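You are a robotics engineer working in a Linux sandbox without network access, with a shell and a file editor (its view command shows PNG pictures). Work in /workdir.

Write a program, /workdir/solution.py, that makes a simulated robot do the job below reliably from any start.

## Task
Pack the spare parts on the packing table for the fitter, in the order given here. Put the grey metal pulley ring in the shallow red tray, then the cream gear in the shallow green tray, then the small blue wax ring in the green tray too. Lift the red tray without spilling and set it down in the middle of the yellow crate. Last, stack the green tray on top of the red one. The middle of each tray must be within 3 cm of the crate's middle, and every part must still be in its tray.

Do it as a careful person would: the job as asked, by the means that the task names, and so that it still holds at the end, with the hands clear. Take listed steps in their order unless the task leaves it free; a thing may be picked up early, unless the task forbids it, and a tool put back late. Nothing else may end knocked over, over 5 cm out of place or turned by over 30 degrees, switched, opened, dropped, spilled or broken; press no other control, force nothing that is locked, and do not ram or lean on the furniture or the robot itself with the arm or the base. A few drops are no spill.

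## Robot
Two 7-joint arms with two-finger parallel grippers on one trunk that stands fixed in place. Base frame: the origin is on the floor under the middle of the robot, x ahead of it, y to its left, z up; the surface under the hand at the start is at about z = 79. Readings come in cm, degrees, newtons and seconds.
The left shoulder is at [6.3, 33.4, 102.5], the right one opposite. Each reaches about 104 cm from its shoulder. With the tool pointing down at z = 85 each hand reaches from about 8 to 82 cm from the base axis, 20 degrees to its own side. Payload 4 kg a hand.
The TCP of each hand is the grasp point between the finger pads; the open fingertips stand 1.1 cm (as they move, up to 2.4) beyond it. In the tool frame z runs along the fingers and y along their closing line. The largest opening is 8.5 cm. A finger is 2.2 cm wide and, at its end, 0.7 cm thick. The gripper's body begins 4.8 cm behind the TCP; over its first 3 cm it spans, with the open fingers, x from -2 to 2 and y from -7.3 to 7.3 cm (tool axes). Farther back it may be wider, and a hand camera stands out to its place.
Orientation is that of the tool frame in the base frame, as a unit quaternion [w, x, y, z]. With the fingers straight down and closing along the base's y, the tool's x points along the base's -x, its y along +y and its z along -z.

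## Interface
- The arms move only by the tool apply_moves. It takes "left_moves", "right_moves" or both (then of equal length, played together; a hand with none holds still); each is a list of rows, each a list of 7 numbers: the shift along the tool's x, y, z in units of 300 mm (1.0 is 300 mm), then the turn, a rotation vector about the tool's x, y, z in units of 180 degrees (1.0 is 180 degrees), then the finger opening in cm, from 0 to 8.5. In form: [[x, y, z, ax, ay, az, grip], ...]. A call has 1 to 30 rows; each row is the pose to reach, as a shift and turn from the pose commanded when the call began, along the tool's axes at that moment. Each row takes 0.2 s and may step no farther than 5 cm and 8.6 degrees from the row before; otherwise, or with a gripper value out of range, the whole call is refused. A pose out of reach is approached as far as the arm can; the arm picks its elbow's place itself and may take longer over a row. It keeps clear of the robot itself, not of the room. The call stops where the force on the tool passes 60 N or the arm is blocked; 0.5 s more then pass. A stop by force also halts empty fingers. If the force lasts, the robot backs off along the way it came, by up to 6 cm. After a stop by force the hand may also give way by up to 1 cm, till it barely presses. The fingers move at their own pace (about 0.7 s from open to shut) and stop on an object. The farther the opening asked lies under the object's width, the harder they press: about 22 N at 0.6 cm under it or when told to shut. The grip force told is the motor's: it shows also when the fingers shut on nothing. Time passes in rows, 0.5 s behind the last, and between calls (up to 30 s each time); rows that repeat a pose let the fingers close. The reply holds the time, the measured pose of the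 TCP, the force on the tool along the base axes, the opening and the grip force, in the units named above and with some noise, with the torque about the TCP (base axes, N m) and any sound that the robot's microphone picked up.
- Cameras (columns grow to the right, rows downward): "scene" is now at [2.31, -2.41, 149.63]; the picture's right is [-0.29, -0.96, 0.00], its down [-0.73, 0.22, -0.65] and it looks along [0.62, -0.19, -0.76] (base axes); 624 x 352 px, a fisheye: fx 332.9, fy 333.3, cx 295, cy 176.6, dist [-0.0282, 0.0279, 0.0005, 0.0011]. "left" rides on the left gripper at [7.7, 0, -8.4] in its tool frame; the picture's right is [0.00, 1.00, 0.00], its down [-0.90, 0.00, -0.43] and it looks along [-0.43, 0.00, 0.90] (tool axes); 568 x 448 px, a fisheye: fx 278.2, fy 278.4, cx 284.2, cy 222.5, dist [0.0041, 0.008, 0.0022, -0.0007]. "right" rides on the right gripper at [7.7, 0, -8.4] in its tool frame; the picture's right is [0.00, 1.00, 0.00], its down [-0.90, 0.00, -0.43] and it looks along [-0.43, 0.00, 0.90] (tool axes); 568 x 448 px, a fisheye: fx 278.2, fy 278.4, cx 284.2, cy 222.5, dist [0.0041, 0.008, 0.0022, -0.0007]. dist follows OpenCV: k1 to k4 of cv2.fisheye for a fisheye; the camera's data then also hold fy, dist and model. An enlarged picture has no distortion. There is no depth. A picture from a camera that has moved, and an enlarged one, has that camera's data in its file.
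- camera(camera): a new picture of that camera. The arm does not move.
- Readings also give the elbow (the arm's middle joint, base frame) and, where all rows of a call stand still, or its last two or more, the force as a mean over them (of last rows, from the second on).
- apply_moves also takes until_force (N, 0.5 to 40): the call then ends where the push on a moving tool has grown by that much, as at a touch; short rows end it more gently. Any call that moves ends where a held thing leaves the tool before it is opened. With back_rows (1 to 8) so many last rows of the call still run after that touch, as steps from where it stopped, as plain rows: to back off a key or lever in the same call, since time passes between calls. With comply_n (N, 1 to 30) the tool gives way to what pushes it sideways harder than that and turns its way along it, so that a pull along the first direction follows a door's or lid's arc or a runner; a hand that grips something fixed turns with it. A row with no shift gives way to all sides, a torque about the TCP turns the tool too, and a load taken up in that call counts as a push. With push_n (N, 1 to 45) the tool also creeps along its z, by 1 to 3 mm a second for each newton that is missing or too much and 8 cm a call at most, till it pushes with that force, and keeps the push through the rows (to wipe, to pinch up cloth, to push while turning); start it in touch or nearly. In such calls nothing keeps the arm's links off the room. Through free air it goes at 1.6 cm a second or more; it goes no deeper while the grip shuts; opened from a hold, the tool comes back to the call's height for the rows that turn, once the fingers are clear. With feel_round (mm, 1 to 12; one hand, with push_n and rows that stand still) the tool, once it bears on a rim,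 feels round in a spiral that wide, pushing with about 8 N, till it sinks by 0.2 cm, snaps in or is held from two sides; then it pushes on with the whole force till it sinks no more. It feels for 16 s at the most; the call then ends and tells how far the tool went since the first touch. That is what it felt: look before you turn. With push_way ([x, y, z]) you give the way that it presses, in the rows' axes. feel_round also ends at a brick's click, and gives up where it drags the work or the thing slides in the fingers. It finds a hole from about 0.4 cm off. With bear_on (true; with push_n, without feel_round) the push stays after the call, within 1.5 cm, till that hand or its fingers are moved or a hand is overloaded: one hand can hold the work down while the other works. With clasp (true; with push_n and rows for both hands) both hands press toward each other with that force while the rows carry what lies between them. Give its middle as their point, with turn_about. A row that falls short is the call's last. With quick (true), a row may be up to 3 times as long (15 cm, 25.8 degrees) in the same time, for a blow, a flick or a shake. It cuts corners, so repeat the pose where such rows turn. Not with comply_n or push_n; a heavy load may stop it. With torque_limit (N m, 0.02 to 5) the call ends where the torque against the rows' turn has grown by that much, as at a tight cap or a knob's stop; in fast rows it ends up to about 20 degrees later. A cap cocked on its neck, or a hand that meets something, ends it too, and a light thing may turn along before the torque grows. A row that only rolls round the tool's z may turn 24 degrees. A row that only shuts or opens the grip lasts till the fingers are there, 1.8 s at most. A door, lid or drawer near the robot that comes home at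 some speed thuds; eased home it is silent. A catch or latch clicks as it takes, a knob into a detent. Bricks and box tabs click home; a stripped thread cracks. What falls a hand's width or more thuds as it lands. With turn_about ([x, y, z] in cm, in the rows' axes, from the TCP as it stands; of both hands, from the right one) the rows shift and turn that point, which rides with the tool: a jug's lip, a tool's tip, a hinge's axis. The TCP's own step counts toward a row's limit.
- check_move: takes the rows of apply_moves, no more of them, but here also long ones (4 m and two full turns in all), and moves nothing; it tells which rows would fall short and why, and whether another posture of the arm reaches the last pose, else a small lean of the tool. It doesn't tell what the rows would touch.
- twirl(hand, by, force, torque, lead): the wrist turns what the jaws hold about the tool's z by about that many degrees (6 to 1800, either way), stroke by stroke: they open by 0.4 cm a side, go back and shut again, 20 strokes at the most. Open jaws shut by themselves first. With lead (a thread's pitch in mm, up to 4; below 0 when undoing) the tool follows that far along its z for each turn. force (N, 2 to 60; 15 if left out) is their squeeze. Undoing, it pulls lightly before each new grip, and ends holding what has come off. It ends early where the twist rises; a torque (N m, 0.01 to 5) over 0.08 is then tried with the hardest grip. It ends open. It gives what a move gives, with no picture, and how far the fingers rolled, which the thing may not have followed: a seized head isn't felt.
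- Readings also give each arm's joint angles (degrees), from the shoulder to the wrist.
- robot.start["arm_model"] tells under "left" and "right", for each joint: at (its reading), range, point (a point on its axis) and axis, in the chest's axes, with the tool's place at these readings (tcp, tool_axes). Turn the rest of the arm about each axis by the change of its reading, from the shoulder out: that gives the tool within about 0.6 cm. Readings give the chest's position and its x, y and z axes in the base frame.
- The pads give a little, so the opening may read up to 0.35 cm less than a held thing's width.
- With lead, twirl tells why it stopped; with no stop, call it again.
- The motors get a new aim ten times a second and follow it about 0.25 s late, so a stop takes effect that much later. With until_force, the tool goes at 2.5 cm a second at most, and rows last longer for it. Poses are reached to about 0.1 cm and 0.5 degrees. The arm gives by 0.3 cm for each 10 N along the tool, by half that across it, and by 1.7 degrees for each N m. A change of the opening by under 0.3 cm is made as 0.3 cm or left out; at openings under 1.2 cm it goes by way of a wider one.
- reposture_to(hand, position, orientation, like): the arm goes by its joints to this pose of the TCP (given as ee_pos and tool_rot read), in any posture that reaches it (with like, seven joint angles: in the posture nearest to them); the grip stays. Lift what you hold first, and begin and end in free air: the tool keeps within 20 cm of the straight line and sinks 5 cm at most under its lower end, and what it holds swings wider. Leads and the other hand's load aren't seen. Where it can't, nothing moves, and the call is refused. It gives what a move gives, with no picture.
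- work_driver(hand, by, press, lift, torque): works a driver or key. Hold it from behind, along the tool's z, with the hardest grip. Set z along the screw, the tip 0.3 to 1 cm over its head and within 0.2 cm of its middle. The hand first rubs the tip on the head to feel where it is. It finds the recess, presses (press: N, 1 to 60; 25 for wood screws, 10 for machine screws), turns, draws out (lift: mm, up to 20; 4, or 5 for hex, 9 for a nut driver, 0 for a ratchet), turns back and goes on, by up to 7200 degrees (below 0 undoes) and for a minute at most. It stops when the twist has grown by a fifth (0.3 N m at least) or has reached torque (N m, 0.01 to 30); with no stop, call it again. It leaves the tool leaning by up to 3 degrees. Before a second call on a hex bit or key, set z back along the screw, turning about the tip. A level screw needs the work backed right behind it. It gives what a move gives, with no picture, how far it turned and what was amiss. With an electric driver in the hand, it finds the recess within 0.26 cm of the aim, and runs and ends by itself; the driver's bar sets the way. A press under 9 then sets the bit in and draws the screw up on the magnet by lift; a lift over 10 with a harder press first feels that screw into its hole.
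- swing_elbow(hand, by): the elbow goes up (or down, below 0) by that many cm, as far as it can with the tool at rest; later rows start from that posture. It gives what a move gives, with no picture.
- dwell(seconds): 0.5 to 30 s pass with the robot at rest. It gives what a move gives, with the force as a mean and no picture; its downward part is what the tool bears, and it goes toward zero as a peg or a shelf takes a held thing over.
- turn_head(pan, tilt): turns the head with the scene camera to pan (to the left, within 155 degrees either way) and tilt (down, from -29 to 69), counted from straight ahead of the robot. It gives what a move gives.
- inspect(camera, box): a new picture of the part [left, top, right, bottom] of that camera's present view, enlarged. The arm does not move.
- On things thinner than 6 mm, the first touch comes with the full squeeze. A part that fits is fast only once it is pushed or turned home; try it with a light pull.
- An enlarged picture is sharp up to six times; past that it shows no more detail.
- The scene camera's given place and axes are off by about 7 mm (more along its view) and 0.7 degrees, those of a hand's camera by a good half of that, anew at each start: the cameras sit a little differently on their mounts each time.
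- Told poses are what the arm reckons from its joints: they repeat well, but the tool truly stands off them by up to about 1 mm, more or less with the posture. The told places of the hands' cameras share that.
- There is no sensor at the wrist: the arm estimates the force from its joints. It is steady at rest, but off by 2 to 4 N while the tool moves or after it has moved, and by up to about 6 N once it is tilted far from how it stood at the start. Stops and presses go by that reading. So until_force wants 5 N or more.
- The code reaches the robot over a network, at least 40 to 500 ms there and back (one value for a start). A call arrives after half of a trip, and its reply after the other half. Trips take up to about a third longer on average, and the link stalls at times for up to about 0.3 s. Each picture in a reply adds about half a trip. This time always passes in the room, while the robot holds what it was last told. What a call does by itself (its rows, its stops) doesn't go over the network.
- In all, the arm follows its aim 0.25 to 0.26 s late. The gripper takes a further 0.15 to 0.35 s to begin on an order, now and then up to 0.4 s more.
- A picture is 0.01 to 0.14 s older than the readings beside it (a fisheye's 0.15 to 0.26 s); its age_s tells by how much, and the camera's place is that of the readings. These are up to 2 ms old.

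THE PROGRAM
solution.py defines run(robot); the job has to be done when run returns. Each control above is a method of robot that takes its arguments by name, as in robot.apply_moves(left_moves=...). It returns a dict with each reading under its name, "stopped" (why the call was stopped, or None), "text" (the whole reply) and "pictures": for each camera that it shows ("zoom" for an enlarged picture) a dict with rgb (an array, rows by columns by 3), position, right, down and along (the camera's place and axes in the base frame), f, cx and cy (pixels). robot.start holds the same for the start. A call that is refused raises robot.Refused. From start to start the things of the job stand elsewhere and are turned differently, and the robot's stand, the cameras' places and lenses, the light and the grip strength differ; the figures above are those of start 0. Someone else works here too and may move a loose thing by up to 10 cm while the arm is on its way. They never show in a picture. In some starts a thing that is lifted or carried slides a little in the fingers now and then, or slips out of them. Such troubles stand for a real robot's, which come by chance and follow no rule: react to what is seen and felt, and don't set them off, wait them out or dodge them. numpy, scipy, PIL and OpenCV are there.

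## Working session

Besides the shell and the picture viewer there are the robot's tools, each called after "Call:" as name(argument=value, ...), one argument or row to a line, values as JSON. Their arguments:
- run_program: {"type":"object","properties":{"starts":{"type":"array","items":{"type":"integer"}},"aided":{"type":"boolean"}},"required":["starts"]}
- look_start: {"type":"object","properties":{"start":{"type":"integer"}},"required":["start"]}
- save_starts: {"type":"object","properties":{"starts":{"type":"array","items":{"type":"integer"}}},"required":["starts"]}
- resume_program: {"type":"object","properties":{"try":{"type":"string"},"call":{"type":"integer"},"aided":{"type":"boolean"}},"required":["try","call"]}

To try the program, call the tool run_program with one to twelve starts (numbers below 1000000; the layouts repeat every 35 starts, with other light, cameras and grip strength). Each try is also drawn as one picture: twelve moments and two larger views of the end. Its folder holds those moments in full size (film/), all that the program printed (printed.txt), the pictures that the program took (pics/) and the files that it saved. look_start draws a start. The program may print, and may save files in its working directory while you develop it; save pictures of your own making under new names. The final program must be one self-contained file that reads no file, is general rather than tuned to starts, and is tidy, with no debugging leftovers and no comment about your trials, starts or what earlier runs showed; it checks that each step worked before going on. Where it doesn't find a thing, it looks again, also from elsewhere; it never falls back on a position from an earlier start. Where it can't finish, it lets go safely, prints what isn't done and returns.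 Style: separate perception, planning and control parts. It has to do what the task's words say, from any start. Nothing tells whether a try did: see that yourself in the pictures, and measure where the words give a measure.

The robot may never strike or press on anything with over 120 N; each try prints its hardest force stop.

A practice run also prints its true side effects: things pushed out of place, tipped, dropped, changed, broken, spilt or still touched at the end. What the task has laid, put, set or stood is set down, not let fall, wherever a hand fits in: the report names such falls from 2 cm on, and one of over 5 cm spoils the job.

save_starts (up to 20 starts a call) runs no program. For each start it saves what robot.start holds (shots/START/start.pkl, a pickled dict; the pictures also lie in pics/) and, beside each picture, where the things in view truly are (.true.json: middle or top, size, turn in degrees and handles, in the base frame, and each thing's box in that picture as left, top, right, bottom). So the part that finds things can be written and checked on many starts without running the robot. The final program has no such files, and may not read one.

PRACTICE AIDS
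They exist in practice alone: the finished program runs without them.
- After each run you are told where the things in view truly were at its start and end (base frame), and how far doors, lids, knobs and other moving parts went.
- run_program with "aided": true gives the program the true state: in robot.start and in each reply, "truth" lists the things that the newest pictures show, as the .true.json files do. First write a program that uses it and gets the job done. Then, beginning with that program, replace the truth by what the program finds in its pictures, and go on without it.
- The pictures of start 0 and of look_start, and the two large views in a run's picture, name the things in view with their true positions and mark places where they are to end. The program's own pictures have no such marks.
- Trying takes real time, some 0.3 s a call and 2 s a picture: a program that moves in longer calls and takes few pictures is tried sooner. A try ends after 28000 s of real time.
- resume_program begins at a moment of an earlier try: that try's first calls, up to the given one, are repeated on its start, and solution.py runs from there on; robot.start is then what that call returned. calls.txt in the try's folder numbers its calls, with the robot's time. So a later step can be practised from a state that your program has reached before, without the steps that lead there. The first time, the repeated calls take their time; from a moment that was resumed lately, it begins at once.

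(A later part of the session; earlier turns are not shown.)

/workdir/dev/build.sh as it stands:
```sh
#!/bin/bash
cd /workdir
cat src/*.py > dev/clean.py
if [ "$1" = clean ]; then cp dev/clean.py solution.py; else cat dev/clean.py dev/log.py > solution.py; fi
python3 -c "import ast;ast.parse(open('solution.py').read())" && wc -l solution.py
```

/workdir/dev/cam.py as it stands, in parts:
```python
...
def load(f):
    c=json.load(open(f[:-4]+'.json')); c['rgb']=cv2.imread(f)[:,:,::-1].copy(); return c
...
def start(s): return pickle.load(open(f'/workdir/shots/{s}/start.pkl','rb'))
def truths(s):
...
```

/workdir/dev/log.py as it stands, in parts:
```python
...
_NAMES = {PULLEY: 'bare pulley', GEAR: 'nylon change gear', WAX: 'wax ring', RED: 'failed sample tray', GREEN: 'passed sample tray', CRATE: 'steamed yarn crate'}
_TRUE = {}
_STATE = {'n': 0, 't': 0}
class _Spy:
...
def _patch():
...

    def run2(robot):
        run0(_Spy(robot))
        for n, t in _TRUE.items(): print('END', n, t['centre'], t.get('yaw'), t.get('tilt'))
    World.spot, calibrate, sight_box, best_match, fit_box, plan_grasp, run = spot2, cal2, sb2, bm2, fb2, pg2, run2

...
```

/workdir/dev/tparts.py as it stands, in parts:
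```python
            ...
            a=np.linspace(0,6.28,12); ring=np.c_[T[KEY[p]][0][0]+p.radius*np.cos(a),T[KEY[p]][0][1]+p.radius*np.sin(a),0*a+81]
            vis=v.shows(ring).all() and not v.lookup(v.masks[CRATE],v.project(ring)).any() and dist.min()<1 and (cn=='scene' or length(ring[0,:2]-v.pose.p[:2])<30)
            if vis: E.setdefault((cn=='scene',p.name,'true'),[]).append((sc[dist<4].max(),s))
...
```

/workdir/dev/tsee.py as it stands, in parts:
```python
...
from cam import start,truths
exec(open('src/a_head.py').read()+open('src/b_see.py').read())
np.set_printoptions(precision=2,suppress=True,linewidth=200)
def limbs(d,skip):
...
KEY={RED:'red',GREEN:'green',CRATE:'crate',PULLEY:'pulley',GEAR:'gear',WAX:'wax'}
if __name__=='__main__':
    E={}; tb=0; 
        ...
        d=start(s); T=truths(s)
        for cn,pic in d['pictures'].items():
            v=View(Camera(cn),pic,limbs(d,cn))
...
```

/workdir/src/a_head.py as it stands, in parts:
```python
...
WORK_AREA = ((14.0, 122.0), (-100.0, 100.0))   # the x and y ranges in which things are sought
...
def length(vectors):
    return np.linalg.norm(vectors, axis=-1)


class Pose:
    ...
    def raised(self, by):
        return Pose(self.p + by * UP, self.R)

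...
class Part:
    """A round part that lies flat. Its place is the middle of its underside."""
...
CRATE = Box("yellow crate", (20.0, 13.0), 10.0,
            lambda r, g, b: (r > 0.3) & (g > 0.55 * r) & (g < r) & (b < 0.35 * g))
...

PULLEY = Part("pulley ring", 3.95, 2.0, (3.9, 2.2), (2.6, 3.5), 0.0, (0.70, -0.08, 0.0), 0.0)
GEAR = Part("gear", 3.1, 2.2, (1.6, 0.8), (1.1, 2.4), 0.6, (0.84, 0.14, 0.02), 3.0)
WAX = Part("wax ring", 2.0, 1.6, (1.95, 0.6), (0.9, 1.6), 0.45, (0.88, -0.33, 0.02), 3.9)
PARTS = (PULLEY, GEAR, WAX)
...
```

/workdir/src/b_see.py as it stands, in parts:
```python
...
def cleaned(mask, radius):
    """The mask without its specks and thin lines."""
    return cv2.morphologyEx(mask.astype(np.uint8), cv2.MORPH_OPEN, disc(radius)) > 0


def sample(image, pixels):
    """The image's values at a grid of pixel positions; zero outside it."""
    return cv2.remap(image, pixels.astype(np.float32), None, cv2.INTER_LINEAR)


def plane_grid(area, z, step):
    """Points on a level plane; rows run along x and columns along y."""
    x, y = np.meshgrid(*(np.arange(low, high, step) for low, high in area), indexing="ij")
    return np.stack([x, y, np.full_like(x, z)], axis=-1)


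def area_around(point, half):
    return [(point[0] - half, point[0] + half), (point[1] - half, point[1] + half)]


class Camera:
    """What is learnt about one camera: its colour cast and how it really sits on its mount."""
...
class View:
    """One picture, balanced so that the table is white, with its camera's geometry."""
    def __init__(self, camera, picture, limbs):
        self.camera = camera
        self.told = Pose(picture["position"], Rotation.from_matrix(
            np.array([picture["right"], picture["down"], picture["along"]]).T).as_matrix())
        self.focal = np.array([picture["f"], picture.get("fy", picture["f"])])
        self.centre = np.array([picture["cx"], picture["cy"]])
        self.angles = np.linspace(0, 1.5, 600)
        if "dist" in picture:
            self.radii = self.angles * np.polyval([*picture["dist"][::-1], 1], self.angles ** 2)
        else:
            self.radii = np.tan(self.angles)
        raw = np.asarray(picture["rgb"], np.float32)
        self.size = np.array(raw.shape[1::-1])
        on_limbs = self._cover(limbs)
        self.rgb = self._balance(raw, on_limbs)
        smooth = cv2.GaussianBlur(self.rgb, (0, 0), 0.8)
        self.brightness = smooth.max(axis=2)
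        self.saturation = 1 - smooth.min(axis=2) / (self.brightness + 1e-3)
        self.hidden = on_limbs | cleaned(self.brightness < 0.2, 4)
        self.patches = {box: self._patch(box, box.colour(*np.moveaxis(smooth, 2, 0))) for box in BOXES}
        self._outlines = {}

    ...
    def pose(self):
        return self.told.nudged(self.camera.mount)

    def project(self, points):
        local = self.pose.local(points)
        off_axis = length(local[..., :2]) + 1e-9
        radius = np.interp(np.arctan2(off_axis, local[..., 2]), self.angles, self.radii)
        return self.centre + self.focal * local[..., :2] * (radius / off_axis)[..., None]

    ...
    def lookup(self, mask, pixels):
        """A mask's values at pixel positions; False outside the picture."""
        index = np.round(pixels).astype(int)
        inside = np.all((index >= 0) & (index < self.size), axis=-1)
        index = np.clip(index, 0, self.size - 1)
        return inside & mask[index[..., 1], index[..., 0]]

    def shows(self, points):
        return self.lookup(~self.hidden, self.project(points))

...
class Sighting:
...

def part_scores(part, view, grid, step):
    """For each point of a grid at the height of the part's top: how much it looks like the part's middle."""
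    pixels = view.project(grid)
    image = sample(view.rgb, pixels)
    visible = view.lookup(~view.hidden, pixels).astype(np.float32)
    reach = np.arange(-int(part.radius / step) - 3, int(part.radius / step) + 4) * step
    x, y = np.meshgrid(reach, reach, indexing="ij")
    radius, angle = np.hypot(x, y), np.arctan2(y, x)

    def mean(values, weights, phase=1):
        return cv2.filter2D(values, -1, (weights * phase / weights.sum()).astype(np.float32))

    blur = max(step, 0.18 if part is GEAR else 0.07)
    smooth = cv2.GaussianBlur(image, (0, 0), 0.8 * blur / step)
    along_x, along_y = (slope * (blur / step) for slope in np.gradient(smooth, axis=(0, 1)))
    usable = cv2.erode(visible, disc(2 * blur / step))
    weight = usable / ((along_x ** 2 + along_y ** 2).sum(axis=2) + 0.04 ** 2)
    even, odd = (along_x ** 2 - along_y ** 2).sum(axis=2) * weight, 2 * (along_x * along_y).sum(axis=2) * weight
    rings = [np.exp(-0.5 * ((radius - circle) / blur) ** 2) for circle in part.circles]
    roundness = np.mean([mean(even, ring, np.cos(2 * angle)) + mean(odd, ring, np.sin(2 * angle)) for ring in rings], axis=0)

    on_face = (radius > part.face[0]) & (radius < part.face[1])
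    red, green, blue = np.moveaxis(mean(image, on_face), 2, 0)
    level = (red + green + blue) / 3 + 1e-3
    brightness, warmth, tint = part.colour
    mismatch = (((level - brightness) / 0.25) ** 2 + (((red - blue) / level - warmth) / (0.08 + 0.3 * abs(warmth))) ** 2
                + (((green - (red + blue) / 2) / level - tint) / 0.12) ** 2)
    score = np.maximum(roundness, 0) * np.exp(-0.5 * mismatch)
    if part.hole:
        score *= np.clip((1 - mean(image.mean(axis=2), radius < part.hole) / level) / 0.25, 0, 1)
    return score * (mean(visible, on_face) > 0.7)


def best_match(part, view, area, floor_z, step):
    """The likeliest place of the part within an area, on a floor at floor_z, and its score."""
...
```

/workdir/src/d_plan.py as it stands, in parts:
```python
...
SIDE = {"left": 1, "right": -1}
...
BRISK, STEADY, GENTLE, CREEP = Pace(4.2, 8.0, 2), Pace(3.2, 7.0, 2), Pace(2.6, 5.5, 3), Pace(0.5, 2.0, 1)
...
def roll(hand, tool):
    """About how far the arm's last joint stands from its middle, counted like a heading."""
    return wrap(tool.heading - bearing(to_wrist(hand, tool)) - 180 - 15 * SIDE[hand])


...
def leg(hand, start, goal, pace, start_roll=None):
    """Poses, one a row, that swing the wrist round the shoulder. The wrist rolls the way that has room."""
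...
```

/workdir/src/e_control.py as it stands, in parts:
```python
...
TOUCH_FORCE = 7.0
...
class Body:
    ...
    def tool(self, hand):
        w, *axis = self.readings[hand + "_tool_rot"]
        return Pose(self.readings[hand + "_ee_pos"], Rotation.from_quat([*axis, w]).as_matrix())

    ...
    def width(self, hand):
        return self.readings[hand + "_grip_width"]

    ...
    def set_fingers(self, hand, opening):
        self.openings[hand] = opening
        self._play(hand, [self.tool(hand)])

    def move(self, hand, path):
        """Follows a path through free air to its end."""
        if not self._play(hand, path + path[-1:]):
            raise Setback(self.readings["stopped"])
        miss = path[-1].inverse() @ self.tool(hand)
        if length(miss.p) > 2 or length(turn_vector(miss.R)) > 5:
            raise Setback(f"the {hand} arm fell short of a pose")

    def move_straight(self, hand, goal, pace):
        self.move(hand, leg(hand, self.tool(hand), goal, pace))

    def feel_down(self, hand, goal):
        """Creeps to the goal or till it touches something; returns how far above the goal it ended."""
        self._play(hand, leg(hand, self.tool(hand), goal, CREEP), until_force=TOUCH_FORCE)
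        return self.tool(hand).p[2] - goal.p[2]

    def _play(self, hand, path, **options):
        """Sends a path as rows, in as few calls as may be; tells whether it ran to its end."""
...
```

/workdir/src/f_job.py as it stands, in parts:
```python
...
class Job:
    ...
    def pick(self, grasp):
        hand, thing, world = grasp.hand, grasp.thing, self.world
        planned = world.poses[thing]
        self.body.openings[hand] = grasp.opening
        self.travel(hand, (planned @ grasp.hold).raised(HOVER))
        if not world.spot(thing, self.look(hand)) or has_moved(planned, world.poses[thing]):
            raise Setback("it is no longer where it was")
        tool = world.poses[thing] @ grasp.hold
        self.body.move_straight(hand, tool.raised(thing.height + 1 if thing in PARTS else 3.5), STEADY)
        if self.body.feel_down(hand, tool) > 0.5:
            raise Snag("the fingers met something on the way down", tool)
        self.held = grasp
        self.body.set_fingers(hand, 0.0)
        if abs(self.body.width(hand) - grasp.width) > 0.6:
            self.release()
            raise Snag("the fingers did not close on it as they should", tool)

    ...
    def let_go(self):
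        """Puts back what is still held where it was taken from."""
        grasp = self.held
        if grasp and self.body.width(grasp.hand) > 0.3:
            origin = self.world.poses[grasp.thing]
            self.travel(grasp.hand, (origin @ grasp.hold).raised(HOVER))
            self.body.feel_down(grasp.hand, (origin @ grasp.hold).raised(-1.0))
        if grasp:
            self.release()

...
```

View /workdir/dev/g.png

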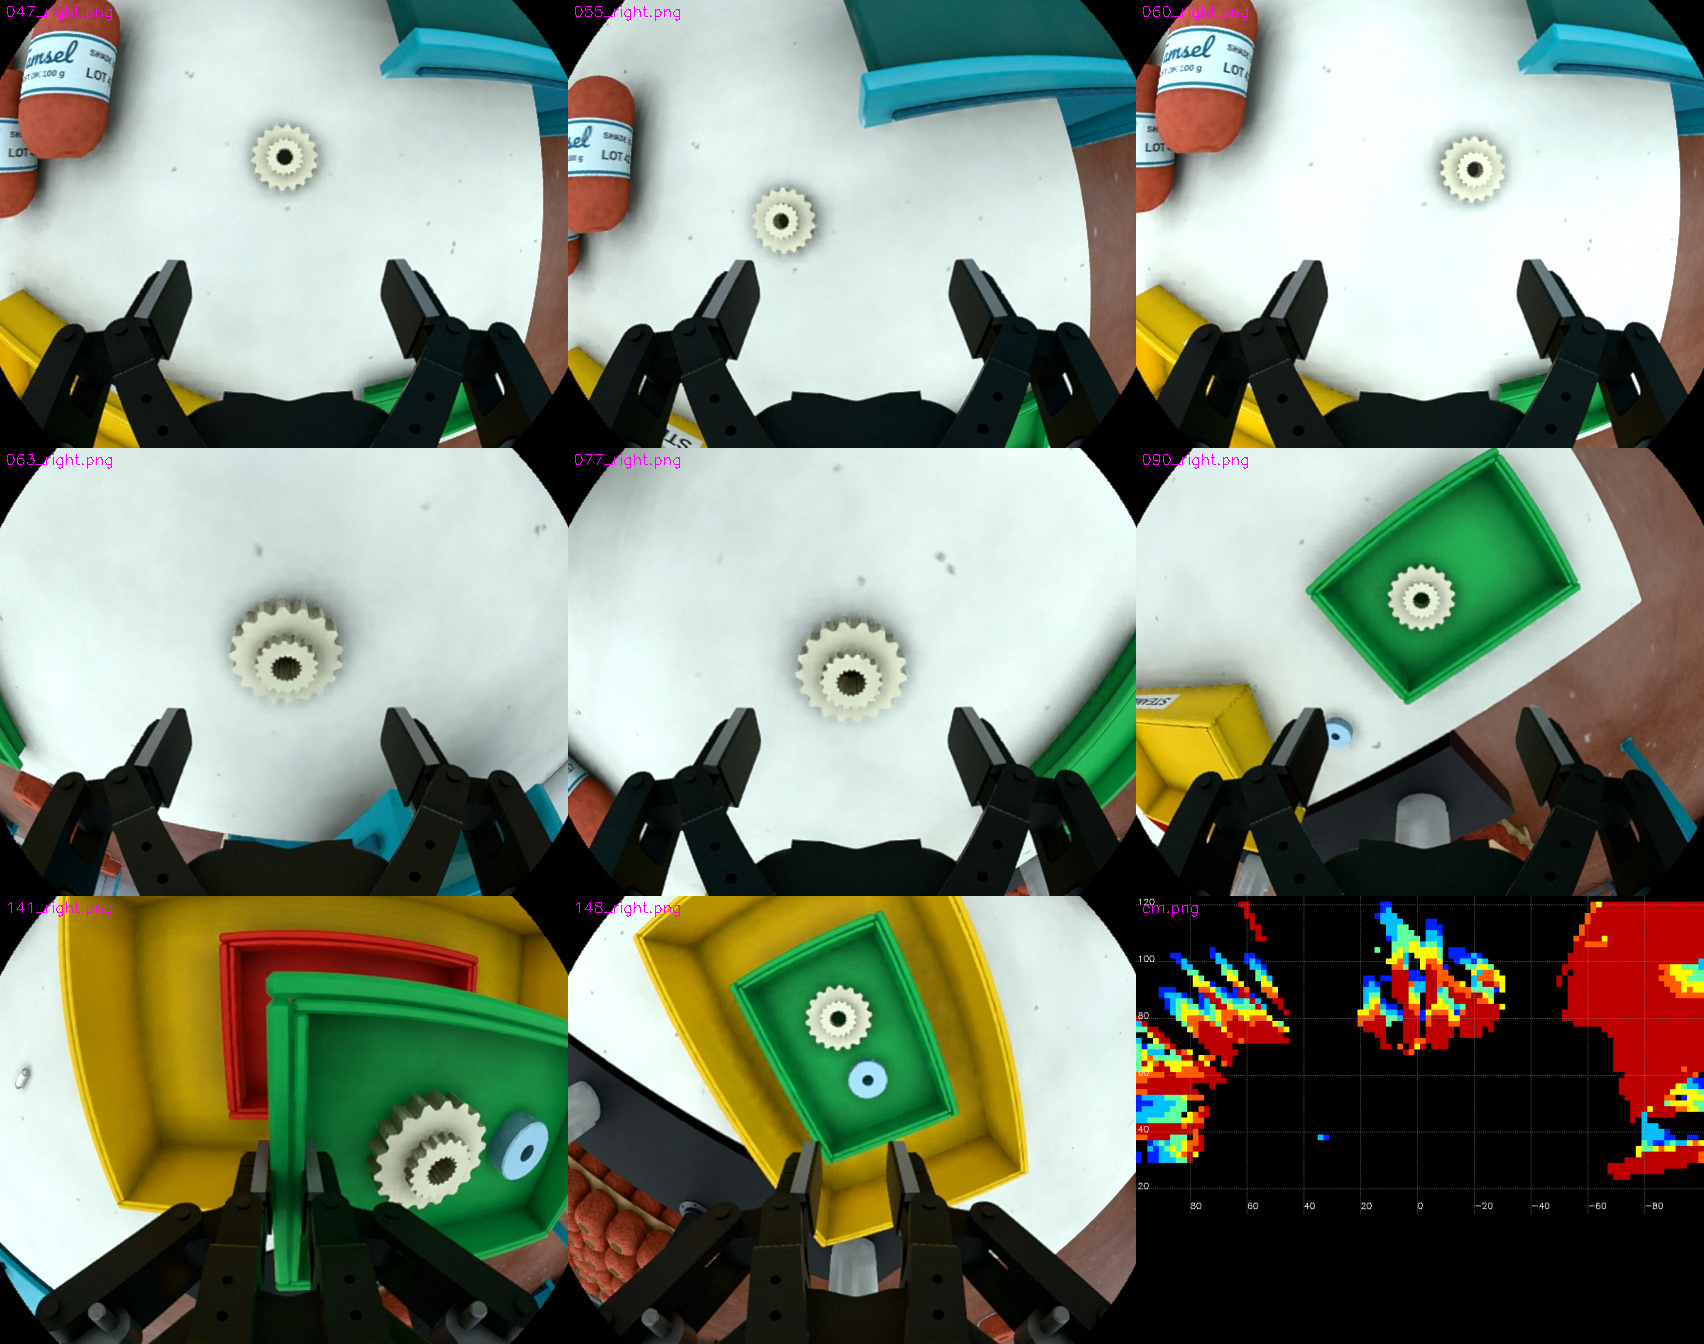

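```bash
cd /workdir && cat > dev/tgear.py <<'EOF'
import sys,glob,os; sys.path.insert(0,'dev')
from cam import start,truths,load
src=open('src/a_head.py').read()+open('src/b_see.py').read()
exec(src)
import dataclasses
exec(open('dev/tsee.py').read().split("np.set_printoptions")[1].split("\n",1)[1].split("if __name__")[0])
np.set_printoptions(precision=2,suppress=True,linewidth=200)
far=np.array([[0,0,-1000,1.]])
def runviews():
    cam=Camera('right'); cam.mount=np.array([-0.01,0.34,0.34,-0.6,0.13,-0.02])
    View(cam,load('runs/008_start0/pics/008_right.png'),far)
    for n,p in [(47,(75.7,-44,79)),(53,(75.7,-44,79)),(55,(75.7,-44,79)),(58,(73.4,-48.7,79)),(60,(73.4,-48.7,79)),(63,(73.4,-48.7,79)),(75,(64.4,-54.1,79)),(77,(64.4,-54.1,79)),(90,(37.9,-57,79.4)),(131,(37.9,-57,79.4)),(148,(44.9,-6.7,83.3))]:
        yield f'r{n}',View(cam,load(f'runs/008_start0/pics/{n:03d}_right.png'),far),np.array(p)
def startviews(cams,n=80):
    for s in range(n):
        d=start(s); T=truths(s)
        for cn in cams: yield f'{s}{cn[0]}',View(Camera(cn),d['pictures'][cn],limbs(d,cn)),np.array([*T['gear'][0],79])
variants={'old':GEAR,'bore':dataclasses.replace(GEAR,circles=(0.8,)),'bore2':dataclasses.replace(GEAR,circles=(0.8,0.8,1.6))}
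exec(src[src.index('def part_scores'):].replace('part is GEAR','part.name=="gear"'))
for title,vs in (('run',runviews()),('hand',startviews(['left','right'])),('scene',startviews(['scene']))):
    E={}; C=[]
    for name,v,p in vs:
        sc_=v.camera.name=='scene'; step=0.3 if sc_ else 0.2
        g=plane_grid(WORK_AREA if sc_ else area_around(v.pose.p,35),p[2]+2.2,step); dist=length(g[...,:2]-p[:2])
        a=np.linspace(0,6.28,12); ring=p+np.c_[3*np.cos(a),3*np.sin(a),0*a+2]
        vis=v.shows(ring).all() and not v.lookup(v.patches[CRATE],v.project(ring)).any() and dist.min()<1 and (sc_ or length(p[:2]-v.pose.p[:2])<30) or title=='run'
        for k,part in variants.items():
            sc=part_scores(part,v,g,step)
            if vis: E.setdefault((k,'true'),[]).append((round(float(sc[dist<4].max()),2),name))
            f=np.where(dist>5,sc,0); i=np.unravel_index(f.argmax(),f.shape)
            E.setdefault((k,'false'),[]).append((round(float(f.max()),2),name,g[i][:2].round().tolist()))
        if vis:
            c=g[np.unravel_index(np.where(dist<4,sc,0).argmax(),sc.shape)]; r=length(g-c); im=sample(v.rgb,v.project(g))
            m=im[(r>1.1)&(r<2.4)].mean(0); l=m.mean(); C.append((l,(m[0]-m[2])/l,(m[1]-(m[0]+m[2])/2)/l,im[r<0.6].mean()/l))
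    print(title,'colour',np.percentile(C,[0,10,50,90,100],axis=0).T.round(2).tolist())
    for k,v in E.items(): print('  ',k,sorted(v,reverse=k[1]=='false')[:6])
EOF
python3 dev/tgear.py
```

```text
run colour [[0.72, 0.77, 0.87, 0.88, 0.9], [0.1, 0.1, 0.1, 0.11, 0.11], [0.02, 0.03, 0.03, 0.03, 0.03], [0.11, 0.16, 0.19, 0.4, 0.74]]
   ('old', 'true') [(0.33, 'r58'), (0.38, 'r47'), (0.4, 'r53'), (0.45, 'r148'), (0.46, 'r63'), (0.46, 'r77')]
   ('old', 'false') [(0.14, 'r63', [71.0, -75.0]), (0.1, 'r55', [49.0, -19.0]), (0.09, 'r131', [34.0, -46.0]), (0.07, 'r60', [84.0, -10.0]), (0.07, 'r47', [55.0, -79.0]), (0.06, 'r75', [60.0, -57.0])]
   ('bore', 'true') [(0.25, 'r58'), (0.26, 'r47'), (0.26, 'r53'), (0.29, 'r148'), (0.37, 'r90'), (0.46, 'r77')]
   ('bore', 'false') [(0.15, 'r63', [72.0, -75.0]), (0.14, 'r131', [34.0, -46.0]), (0.13, 'r55', [49.0, -19.0]), (0.11, 'r60', [66.0, -32.0]), (0.1, 'r77', [57.0, -56.0]), (0.1, 'r75', [65.0, -78.0])]
   ('bore2', 'true') [(0.3, 'r58'), (0.34, 'r47'), (0.34, 'r53'), (0.39, 'r148'), (0.44, 'r90'), (0.46, 'r77')]
   ('bore2', 'false') [(0.13, 'r63', [71.0, -75.0]), (0.11, 'r55', [49.0, -19.0]), (0.11, 'r131', [34.0, -46.0]), (0.08, 'r60', [84.0, -10.0]), (0.07, 'r75', [60.0, -57.0]), (0.07, 'r47', [61.0, -78.0])]
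hand colour [[0.82, 0.87, 0.89, 0.91, 0.92], [0.11, 0.11, 0.12, 0.13, 0.13], [0.03, 0.03, 0.03, 0.03, 0.03], [0.11, 0.16, 0.23, 0.3, 0.34]]
   ('old', 'false') [(0.3, '39l', [51.0, 28.0]), (0.28, '74l', [52.0, 28.0]), (0.24, '4l', [51.0, 29.0]), (0.2, '7l', [66.0, 45.0]), (0.19, '17r', [61.0, 5.0]), (0.17, '45l', [62.0, 47.0])]
   ('bore', 'false') [(0.38, '74l', [52.0, 28.0]), (0.34, '39l', [51.0, 28.0]), (0.3, '7l', [66.0, 45.0]), (0.3, '55l', [62.0, 55.0]), (0.3, '45l', [62.0, 47.0]), (0.29, '9l', [61.0, 50.0])]
   ('bore2', 'false') [(0.31, '74l', [52.0, 28.0]), (0.31, '39l', [51.0, 28.0]), (0.25, '4l', [51.0, 29.0]), (0.24, '7l', [66.0, 45.0]), (0.21, '45l', [62.0, 47.0]), (0.21, '17r', [61.0, 5.0])]
   ('old', 'true') [(0.62, '72r'), (0.64, '16r'), (0.64, '37r'), (0.64, '50r'), (0.65, '2r'), (0.65, '79r')]
   ('bore', 'true') [(0.84, '51r'), (0.85, '59r'), (0.86, '15r'), (0.86, '20r'), (0.86, '21r'), (0.86, '2r')]
   ('bore2', 'true') [(0.7, '72r'), (0.71, '50r'), (0.72, '16r'), (0.72, '2r'), (0.72, '37r'), (0.72, '79r')]
scene colour [[0.74, 0.81, 0.85, 0.88, 0.91], [0.08, 0.09, 0.11, 0.13, 0.14], [0.02, 0.02, 0.03, 0.03, 0.04], [0.22, 0.29, 0.41, 0.55, 0.63]]
   ('old', 'true') [(0.37, '29s'), (0.38, '32s'), (0.39, '75s'), (0.4, '72s'), (0.41, '79s'), (0.42, '34s')]
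   ('old', 'false') [(0.26, '13s', [68.0, 54.0]), (0.24, '18s', [76.0, 47.0]), (0.24, '10s', [62.0, 50.0]), (0.23, '35s', [116.0, 23.0]), (0.22, '66s', [116.0, 37.0]), (0.22, '59s', [114.0, 17.0])]
   ('bore', 'true') [(0.6, '32s'), (0.61, '75s'), (0.63, '29s'), (0.64, '5s'), (0.67, '40s'), (0.68, '34s')]
   ('bore', 'false') [(0.4, '13s', [68.0, 54.0]), (0.37, '55s', [61.0, 55.0]), (0.37, '35s', [116.0, 23.0]), (0.37, '18s', [76.0, 47.0]), (0.36, '74s', [66.0, 39.0]), (0.36, '33s', [61.0, 52.0])]
   ('bore2', 'true') [(0.45, '29s'), (0.45, '32s'), (0.46, '75s'), (0.49, '6s'), (0.5, '72s'), (0.51, '34s')]
   ('bore2', 'false') [(0.31, '13s', [68.0, 54.0]), (0.28, '35s', [116.0, 23.0]), (0.28, '18s', [76.0, 47.0]), (0.28, '10s', [62.0, 50.0]), (0.27, '55s', [61.0, 55.0]), (0.26, '74s', [66.0, 39.0])]
```

```bash
cd /workdir && python3 - <<'EOF'
s=open('src/b_see.py').read()
s=s.replace("on_limbs | cleaned(self.brightness < 0.2, 4)","on_limbs | at_the_edge(cleaned(self.brightness < 0.2, 4))   # the black fingers and corners")
s=s.replace('''def sample(image''','''def at_the_edge(mask):
    """Those blobs of a mask that reach the picture's edge."""
    _, labels = cv2.connectedComponents(np.pad(mask, 1, constant_values=True).astype(np.uint8))
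    return (labels == labels[0, 0])[1:-1, 1:-1]


def sample(image''')
s=s.replace("(0.08 + 0.3 * abs(warmth))","(0.04 + 0.35 * abs(warmth))")
open('src/b_see.py','w').write(s)
s=open('src/a_head.py').read()
s=s.replace("(0.84, 0.14, 0.02)","(0.85, 0.115, 0.03)")
open('src/a_head.py','w').write(s)
s=open('dev/tparts.py').read()
s=s.replace("v.masks[CRATE]","v.patches[CRATE]")
s=s.replace("tb/720)","tb/720)\nfor k,v in CO.items(): print(k,np.percentile(v,[0,10,50,90,100],axis=0).T.round(2).tolist())").replace("E={};","E={}; CO={};")
s=s.replace("            f=np.where","""            if vis:
                c=g[np.unravel_index(np.where(dist<4,sc,0).argmax(),sc.shape)]; r=length(g-c); im=sample(v.rgb,v.project(g))
                m=im[(r>p.face[0])&(r<p.face[1])].mean(0); l=m.mean(); CO.setdefault((cn=='scene',p.name),[]).append((l,(m[0]-m[2])/l,(m[1]-(m[0]+m[2])/2)/l))
            f=np.where""")
open('dev/tparts.py','w').write(s)
EOF
python3 dev/tgear.py | cut -c1-200 & python3 dev/tparts.py > dev/o.txt; wait; cat dev/o.txt
```

```text
run colour [[0.68, 0.77, 0.87, 0.88, 0.9], [0.1, 0.1, 0.1, 0.11, 0.11], [0.02, 0.03, 0.03, 0.03, 0.03], [0.09, 0.11, 0.17, 0.22, 0.23]]
   ('old', 'true') [(0.46, 'r58'), (0.65, 'r63'), (0.69, 'r75'), (0.69, 'r77'), (0.72, 'r55'), (0.72, 'r60')]
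   ('old', 'false') [(0.13, 'r63', [71.0, -75.0]), (0.08, 'r55', [49.0, -19.0]), (0.07, 'r131', [23.0, -59.0]), (0.06, 'r60', [84.0, -10.0]), (0.05, 'r75', [73.0, -78.0]), (0.05, 'r53', [74.0, -78.0])
   ('bore', 'true') [(0.63, 'r58'), (0.85, 'r63'), (0.87, 'r131'), (0.87, 'r60'), (0.88, 'r77'), (0.89, 'r55')]
   ('bore', 'false') [(0.14, 'r63', [71.0, -75.0]), (0.13, 'r131', [23.0, -59.0]), (0.11, 'r55', [49.0, -19.0]), (0.08, 'r75', [65.0, -78.0]), (0.08, 'r60', [84.0, -10.0]), (0.08, 'r53', [84.0, -11.0]
   ('bore2', 'true') [(0.52, 'r58'), (0.71, 'r63'), (0.75, 'r77'), (0.76, 'r75'), (0.77, 'r55'), (0.77, 'r60')]
   ('bore2', 'false') [(0.13, 'r63', [71.0, -75.0]), (0.09, 'r55', [49.0, -19.0]), (0.09, 'r131', [23.0, -59.0]), (0.07, 'r60', [84.0, -10.0]), (0.05, 'r75', [73.0, -78.0]), (0.05, 'r53', [74.0, -78.0
hand colour [[0.82, 0.87, 0.89, 0.91, 0.92], [0.11, 0.11, 0.12, 0.13, 0.13], [0.03, 0.03, 0.03, 0.03, 0.03], [0.11, 0.16, 0.23, 0.3, 0.34]]
   ('old', 'false') [(0.3, '39l', [51.0, 28.0]), (0.28, '74l', [52.0, 28.0]), (0.23, '4l', [51.0, 29.0]), (0.17, '7l', [66.0, 45.0]), (0.15, '61l', [76.0, -13.0]), (0.15, '45l', [59.0, 37.0])]
   ('bore', 'false') [(0.38, '74l', [52.0, 28.0]), (0.35, '39l', [51.0, 28.0]), (0.28, '45l', [58.0, 37.0]), (0.27, '4l', [51.0, 29.0]), (0.26, '9l', [61.0, 50.0]), (0.25, '61l', [76.0, -13.0])]
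   ('bore2', 'false') [(0.32, '39l', [51.0, 28.0]), (0.31, '74l', [52.0, 28.0]), (0.25, '4l', [51.0, 29.0]), (0.19, '7l', [66.0, 45.0]), (0.19, '45l', [58.0, 37.0]), (0.18, '9l', [61.0, 50.0])]
   ('old', 'true') [(0.64, '72r'), (0.65, '37r'), (0.66, '16r'), (0.66, '50r'), (0.67, '79r'), (0.68, '2r')]
   ('bore', 'true') [(0.87, '21r'), (0.87, '51r'), (0.88, '20r'), (0.88, '42r'), (0.88, '55r'), (0.88, '59r')]
   ('bore2', 'true') [(0.72, '72r'), (0.74, '16r'), (0.74, '37r'), (0.74, '50r'), (0.75, '20r'), (0.75, '2r')]
scene colour [[0.75, 0.81, 0.85, 0.88, 0.91], [0.08, 0.09, 0.11, 0.13, 0.14], [0.02, 0.02, 0.03, 0.03, 0.04], [0.22, 0.29, 0.41, 0.55, 0.63]]
   ('old', 'true') [(0.37, '29s'), (0.39, '32s'), (0.4, '75s'), (0.42, '72s'), (0.43, '79s'), (0.44, '0s')]
   ('old', 'false') [(0.21, '66s', [116.0, 23.0]), (0.21, '59s', [114.0, 17.0]), (0.21, '35s', [116.0, 23.0]), (0.21, '23s', [79.0, -40.0]), (0.2, '28s', [110.0, 22.0]), (0.2, '13s', [68.0, 54.0])]
   ('bore', 'true') [(0.61, '32s'), (0.64, '29s'), (0.64, '75s'), (0.67, '18s'), (0.67, '5s'), (0.69, '40s')]
   ('bore', 'false') [(0.34, '35s', [116.0, 23.0]), (0.33, '30s', [64.0, 48.0]), (0.32, '44s', [61.0, 50.0]), (0.31, '9s', [61.0, 50.0]), (0.31, '23s', [79.0, -40.0]), (0.31, '13s', [68.0, 54.0])]
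   ('bore2', 'true') [(0.46, '29s'), (0.46, '32s'), (0.48, '75s'), (0.51, '6s'), (0.52, '34s'), (0.52, '72s')]
   ('bore2', 'false') [(0.25, '35s', [116.0, 23.0]), (0.24, '30s', [64.0, 48.0]), (0.24, '23s', [79.0, -40.0]), (0.24, '13s', [68.0, 54.0]), (0.23, '59s', [114.0, 17.0]), (0.22, '9s', [61.0, 50.0])]
(False, 'gear', 'false') 160 [0.01 0.03 0.07 0.14 0.3 ] [[0.3, 39.0, 51.1, 28.36], [0.28, 74.0, 51.75, 27.7], [0.23, 4.0, 51.48, 28.71], [0.17, 7.0, 65.62, 45.31]]
(False, 'gear', 'true') 19 [0.66 0.68 0.71 0.74 0.74] [[0.66, 16.0], [0.68, 2.0], [0.68, 56.0], [0.68, 59.0]]
(False, 'pulley ring', 'false') 160 [0.04 0.05 0.16 0.25 0.29] [[0.29, 69.0, 31.08, -17.3], [0.28, 34.0, 31.39, -17.49], [0.28, 54.0, 30.93, -22.56], [0.26, 56.0, 42.15, -56.37]]
(False, 'pulley ring', 'true') 5 [0.62 0.62 0.63 0.64 0.64] [[0.62, 36.0], [0.63, 71.0], [0.63, 72.0], [0.64, 32.0]]
(False, 'wax ring', 'false') 160 [0.   0.01 0.01 0.03 0.09] [[0.09, 39.0, 70.9, 76.76], [0.09, 28.0, 67.49, 83.01], [0.07, 70.0, 81.43, 8.52], [0.05, 4.0, 71.28, 77.71]]
(False, 'wax ring', 'true') 82 [0.52 0.71 0.75 0.8  0.81] [[0.52, 39.0], [0.7, 75.0], [0.7, 23.0], [0.71, 38.0]]
(True, 'gear', 'false') 80 [0.05 0.07 0.14 0.2  0.21] [[0.21, 59.0, 113.9, 17.0], [0.21, 66.0, 115.7, 23.0], [0.21, 35.0, 116.0, 23.3], [0.21, 23.0, 79.1, -40.3]]
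(True, 'gear', 'true') 56 [0.37 0.41 0.51 0.59 0.62] [[0.37, 29.0], [0.39, 32.0], [0.4, 75.0], [0.42, 72.0]]
(True, 'pulley ring', 'false') 80 [0.2  0.21 0.25 0.32 0.51] [[0.51, 18.0, 89.6, 51.5], [0.5, 53.0, 89.9, 50.6], [0.49, 5.0, 89.9, 31.4], [0.34, 56.0, 41.6, -56.8]]
(True, 'pulley ring', 'true') 57 [0.2  0.37 0.59 0.71 0.74] [[0.2, 18.0], [0.33, 19.0], [0.37, 53.0], [0.38, 66.0]]
(True, 'wax ring', 'false') 80 [0.02 0.12 0.28 0.36 0.39] [[0.39, 25.0, 95.6, 57.8], [0.37, 31.0, 93.5, 57.2], [0.37, 54.0, 99.2, -11.5], [0.36, 24.0, 109.4, -32.5]]
(True, 'wax ring', 'true') 70 [0.64 0.65 0.7  0.75 0.76] [[0.64, 61.0], [0.64, 6.0], [0.64, 1.0], [0.65, 20.0]]
0.12493603196409013
(True, 'pulley ring') [[0.49, 0.56, 0.61, 0.71, 0.76], [-0.14, -0.11, -0.09, -0.07, -0.06], [-0.03, -0.02, -0.02, -0.01, -0.01]]
(True, 'gear') [[0.75, 0.81, 0.84, 0.88, 0.91], [0.08, 0.09, 0.11, 0.13, 0.14], [0.02, 0.02, 0.03, 0.03, 0.04]]
(True, 'wax ring') [[0.81, 0.86, 0.91, 0.94, 0.97], [-0.38, -0.37, -0.35, -0.33, -0.31], [0.01, 0.02, 0.02, 0.02, 0.03]]
(False, 'wax ring') [[0.83, 0.87, 0.91, 0.94, 0.99], [-0.39, -0.38, -0.37, -0.34, -0.24], [0.01, 0.02, 0.02, 0.03, 0.09]]
(False, 'gear') [[0.82, 0.87, 0.89, 0.91, 0.92], [0.11, 0.11, 0.12, 0.13, 0.13], [0.03, 0.03, 0.03, 0.03, 0.03]]
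(False, 'pulley ring') [[0.73, 0.74, 0.77, 0.77, 0.77], [-0.11, -0.1, -0.1, -0.09, -0.08], [-0.02, -0.02, -0.01, -0.01, -0.01]]
```

```bash
cd /workdir && sed -i 's/Part("gear", 3.1, 2.2, (1.6, 0.8)/Part("gear", 3.15, 2.2, (0.8,)/' src/a_head.py && cat > dev/t.py <<'EOF'
import sys,glob,os; sys.path.insert(0,'dev')
from cam import load
exec(open('src/a_head.py').read()+open('src/b_see.py').read())
np.set_printoptions(precision=2,suppress=True,linewidth=200)
far=np.array([[0,0,-1000,1.]])
cam=Camera('left'); cam.mount=np.array([0.06,-0.16,-0.45,-0.26,0.,-0.06])
View(cam,load('runs/008_start0/pics/018_left.png'),far)
ims=[]
for f,p in [('008_start0/pics/027',(63.2,38.1,79)),('008_start0/pics/029',(63.2,38.1,79)),('004_start0/pics/024',(63.2,38.1,79)),('008_start0/pics/042',(37.6,33,79.4))]:
    v=View(cam,load(f'runs/{f}_left.png'),far); p=np.array(p)
    print(f,[(best_match(PULLEY,v,area_around(p,0.6),p[2],st)[0]-p,round(best_match(PULLEY,v,area_around(p,0.6),p[2],st)[1],2)) for st in (0.2,0.1,0.05)])
    g=plane_grid(area_around(p,5),p[2]+2,0.02); im=np.clip(sample(v.rgb,v.project(g))*220,0,255).astype(np.uint8)
    for r in (3.9,2.2):
        for a in np.arange(0,6.28,.15): cv2.circle(im,(int(250+r*50*np.cos(a)),int(250+r*50*np.sin(a))),1,(255,0,255),-1)
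    ims.append(im[::-1,::-1])
cv2.imwrite('dev/g.png',np.hstack(ims)[:,:,::-1])
EOF
python3 dev/t.py
```

```text
008_start0/pics/027 [(array([-0.15,  0.05,  0.  ]), 0.51), (array([-0.05, -0.05,  0.  ]), 0.48), (array([-0.05, -0.05,  0.  ]), 0.4)]
008_start0/pics/029 [(array([-0.15,  0.05,  0.  ]), 0.59), (array([-0.15,  0.05,  0.  ]), 0.49), (array([-0.15, -0.05,  0.  ]), 0.42)]
004_start0/pics/024 [(array([-0.15,  0.05,  0.  ]), 0.54), (array([-0.15, -0.05,  0.  ]), 0.49), (array([-0.2 , -0.05,  0.  ]), 0.45)]
008_start0/pics/042 [(array([0.05, 0.05, 0.  ]), 0.78), (array([-0.05,  0.05,  0.  ]), 0.75), (array([-0.,  0.,  0.]), 0.69)]
```

View /workdir/dev/g.png

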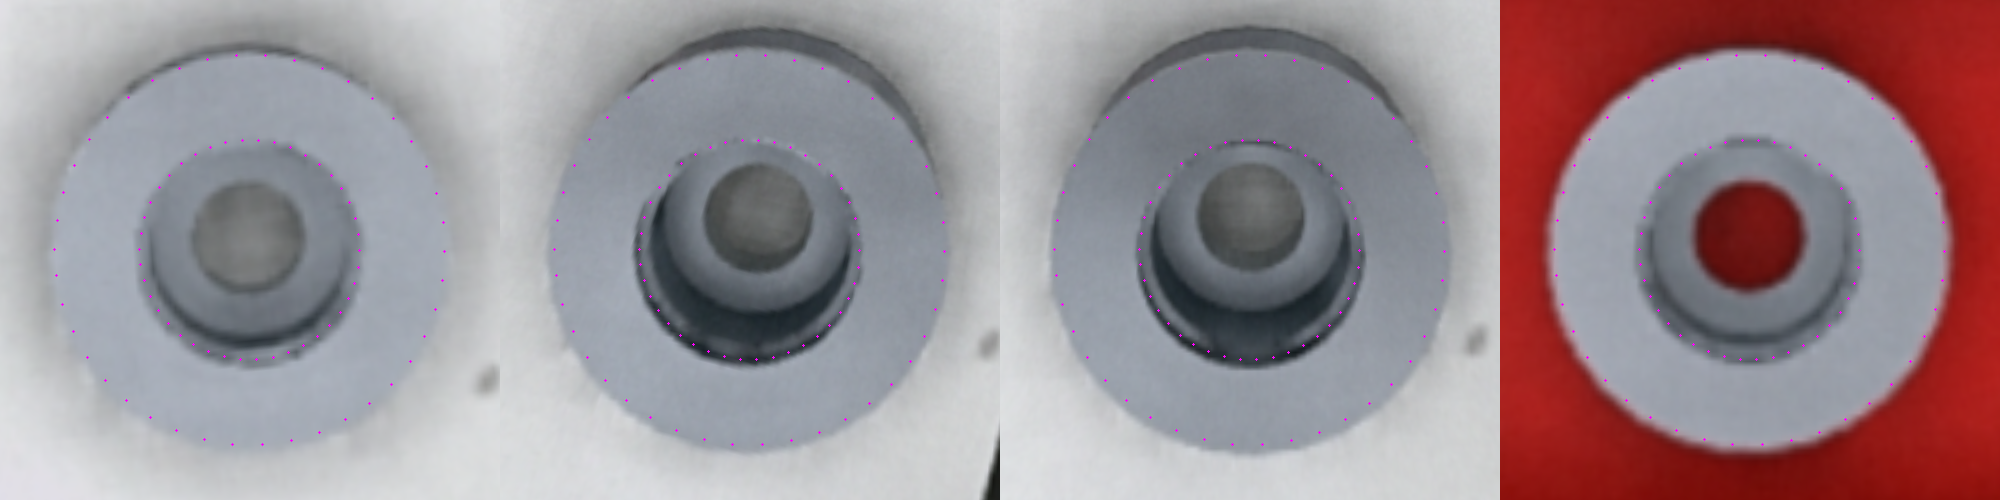

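```bash
cd /workdir && python3 - <<'EOF'
def sub(f,*pairs):
    s=open(f).read()
    for a,b in pairs:
        assert a in s,(f,a)
        s=s.replace(a,b)
    open(f,'w').write(s)
sub('src/a_head.py',('Part("pulley ring", 3.95, 2.0, (3.9, 2.2), (2.6, 3.5), 0.0, (0.70, -0.08, 0.0)','Part("pulley ring", 4.0, 2.0, (4.0, 2.27), (2.6, 3.5), 0.0, (0.70, -0.10, -0.01)'),
    ('(1.95, 0.6), (0.9, 1.6), 0.45, (0.88, -0.33, 0.02)','(2.0, 0.6), (0.9, 1.6), 0.45, (0.90, -0.36, 0.02)'))
sub('src/d_plan.py',(" - 180 - 15 * SIDE[hand])"," - 180)"))
sub('src/e_control.py',('''        """Creeps to the goal or till it touches something; returns how far above the goal it ended."""
        self._play(hand, leg(hand, self.tool(hand), goal, CREEP), until_force=TOUCH_FORCE)
''','''        """Creeps down to the goal or till it touches something; returns how far above the goal it ended."""
        start = self.tool(hand)
        over = goal.raised(start.p[2] - goal.p[2] - 0.5)
        self._play(hand, leg(hand, start, over, CREEP) + leg(hand, over, goal, CREEP), until_force=TOUCH_FORCE)
'''),
('''    def move(self, hand, path):''','''    def squeeze(self, hand):
        """Shuts the fingers, or gives them time to shut; returns the width of what is between them."""
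        self.set_fingers(hand, 0.0)
        return self.width(hand)

    def move(self, hand, path):'''))
sub('src/f_job.py',('''        self.body.move_straight(hand, tool.raised(thing.height + 1 if thing in PARTS else 3.5), STEADY)
''',''),
('''        self.body.set_fingers(hand, 0.0)
        if abs(self.body.width(hand) - grasp.width) > 0.6:''','''        if abs(self.body.squeeze(hand) - grasp.width) > 0.6:'''),
("if grasp and self.body.width(grasp.hand) > 0.3:","if grasp and self.body.squeeze(grasp.hand) > 0.3:"))
sub('dev/log.py',("    def run2(robot):\n        run0(_Spy(robot))\n","""    VIEWS = []
    vinit = View.__init__

    def vinit2(self, camera, picture, limbs):
        vinit(self, camera, picture, limbs)
        VIEWS.append(dict(n=_STATE['n'], camera=camera.name, position=list(picture['position']), mount=camera.mount.copy(), calibrated=camera.calibrated, cast=camera.cast, limbs=limbs, truth=dict(_TRUE)))
        _pickle.dump(VIEWS, open('views.pkl', 'wb'))
    View.__init__ = vinit2

    def run2(robot):
        run0(_Spy(robot))
"""),
("for n, t in _TRUE.items(): print('END'","for n, t in _TRUE.items():\n            if n in _NAMES.values(): print('END'"))
EOF
python3 dev/t.py; dev/build.sh; python3 dev/tplan.py | cut -c1-220 | grep -E "^( 8|31|25|18|13|32)|NONE"
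```

```text
008_start0/pics/027 [(array([0., 0., 0.]), 0.54), (array([-0.1,  0. ,  0. ]), 0.53), (array([-0.1, -0. ,  0. ]), 0.5)]
008_start0/pics/029 [(array([0., 0., 0.]), 0.65), (array([-0.1,  0. ,  0. ]), 0.62), (array([-0.05, -0.  ,  0.  ]), 0.58)]
004_start0/pics/024 [(array([0., 0., 0.]), 0.61), (array([-0.1,  0. ,  0. ]), 0.6), (array([-0.1 , -0.05,  0.  ]), 0.59)]
008_start0/pics/042 [(array([ 0., -0.,  0.]), 0.82), (array([0., 0., 0.]), 0.82), (array([-0.05,  0.  ,  0.  ]), 0.8)]
1336 solution.py
 8 | l t -0 r   3>   9 c3.0/3.4 z88 n15  | r t -0 r -10>  -7 c6.3/2.4 z88 n20  | r t -0 r 140> -31 c1.0/2.1 z95 n45  | l t -0 r  -5>  41 c9.0/2.7 z96 n30  | r t -0 r  30> -34 c9.0/1.4 z96 n34  0.3s []
13 | l t 30 r  -0> -54 c5.7/3.2 z88 n28  | r t -0 r -25> -31 c5.4/2.4 z88 n15  | r t -0 r -38> -68 c9.0/2.1 z89 n22  | l t -0 r -31> -83 c9.0/2.7 z96 n29  | r t -0 r   1>  25 c9.0/1.4 z96 n38  0.3s []
18 | l t 20 r   5>   4 c9.0/3.0 z88 n19  | r t 20 r -13> -20 c3.5/2.2 z88 n17  | r t 10 r  48>  88 c2.2/2.0 z95 n29  | l t -0 r -25>  14 c9.0/2.7 z96 n26  | r t -0 r  20> -32 c9.0/1.4 z96 n34  0.3s []
25 | l t 30 r   4> 140 c9.0/1.6 z88 n30  | r t 20 r -18> -17 c9.0/2.2 z88 n16  | r t-10 r -73> -61 c2.7/2.0 z89 n17  | l t -0 r -48>  25 c9.0/2.7 z96 n31  | r t -0 r  23> -36 c9.0/1.4 z96 n35  0.4s []
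31 | l t 30 r  -2> -90 c9.0/1.2 z88 n23  | r t -0 r   4> -37 c3.8/2.4 z88 n13  | r t-10 r  11>  68 c6.1/2.0 z89 n15  | l t -0 r -32> -39 c9.0/2.7 z96 n35  | r t -0 r  -8>  72 c7.3/1.4 z96 n32  0.4s []
32 | l t -0 r   3>  -2 c9.0/3.5 z88 n14  | r t 20 r  -1>  -7 c9.0/2.2 z88 n14  | r t -0 r -32> -58 c8.1/2.1 z89 n13  | l t -0 r  29> -34 c9.0/2.7 z96 n28  | r t -0 r  31>  76 c9.0/1.4 z96 n29  0.2s []
```

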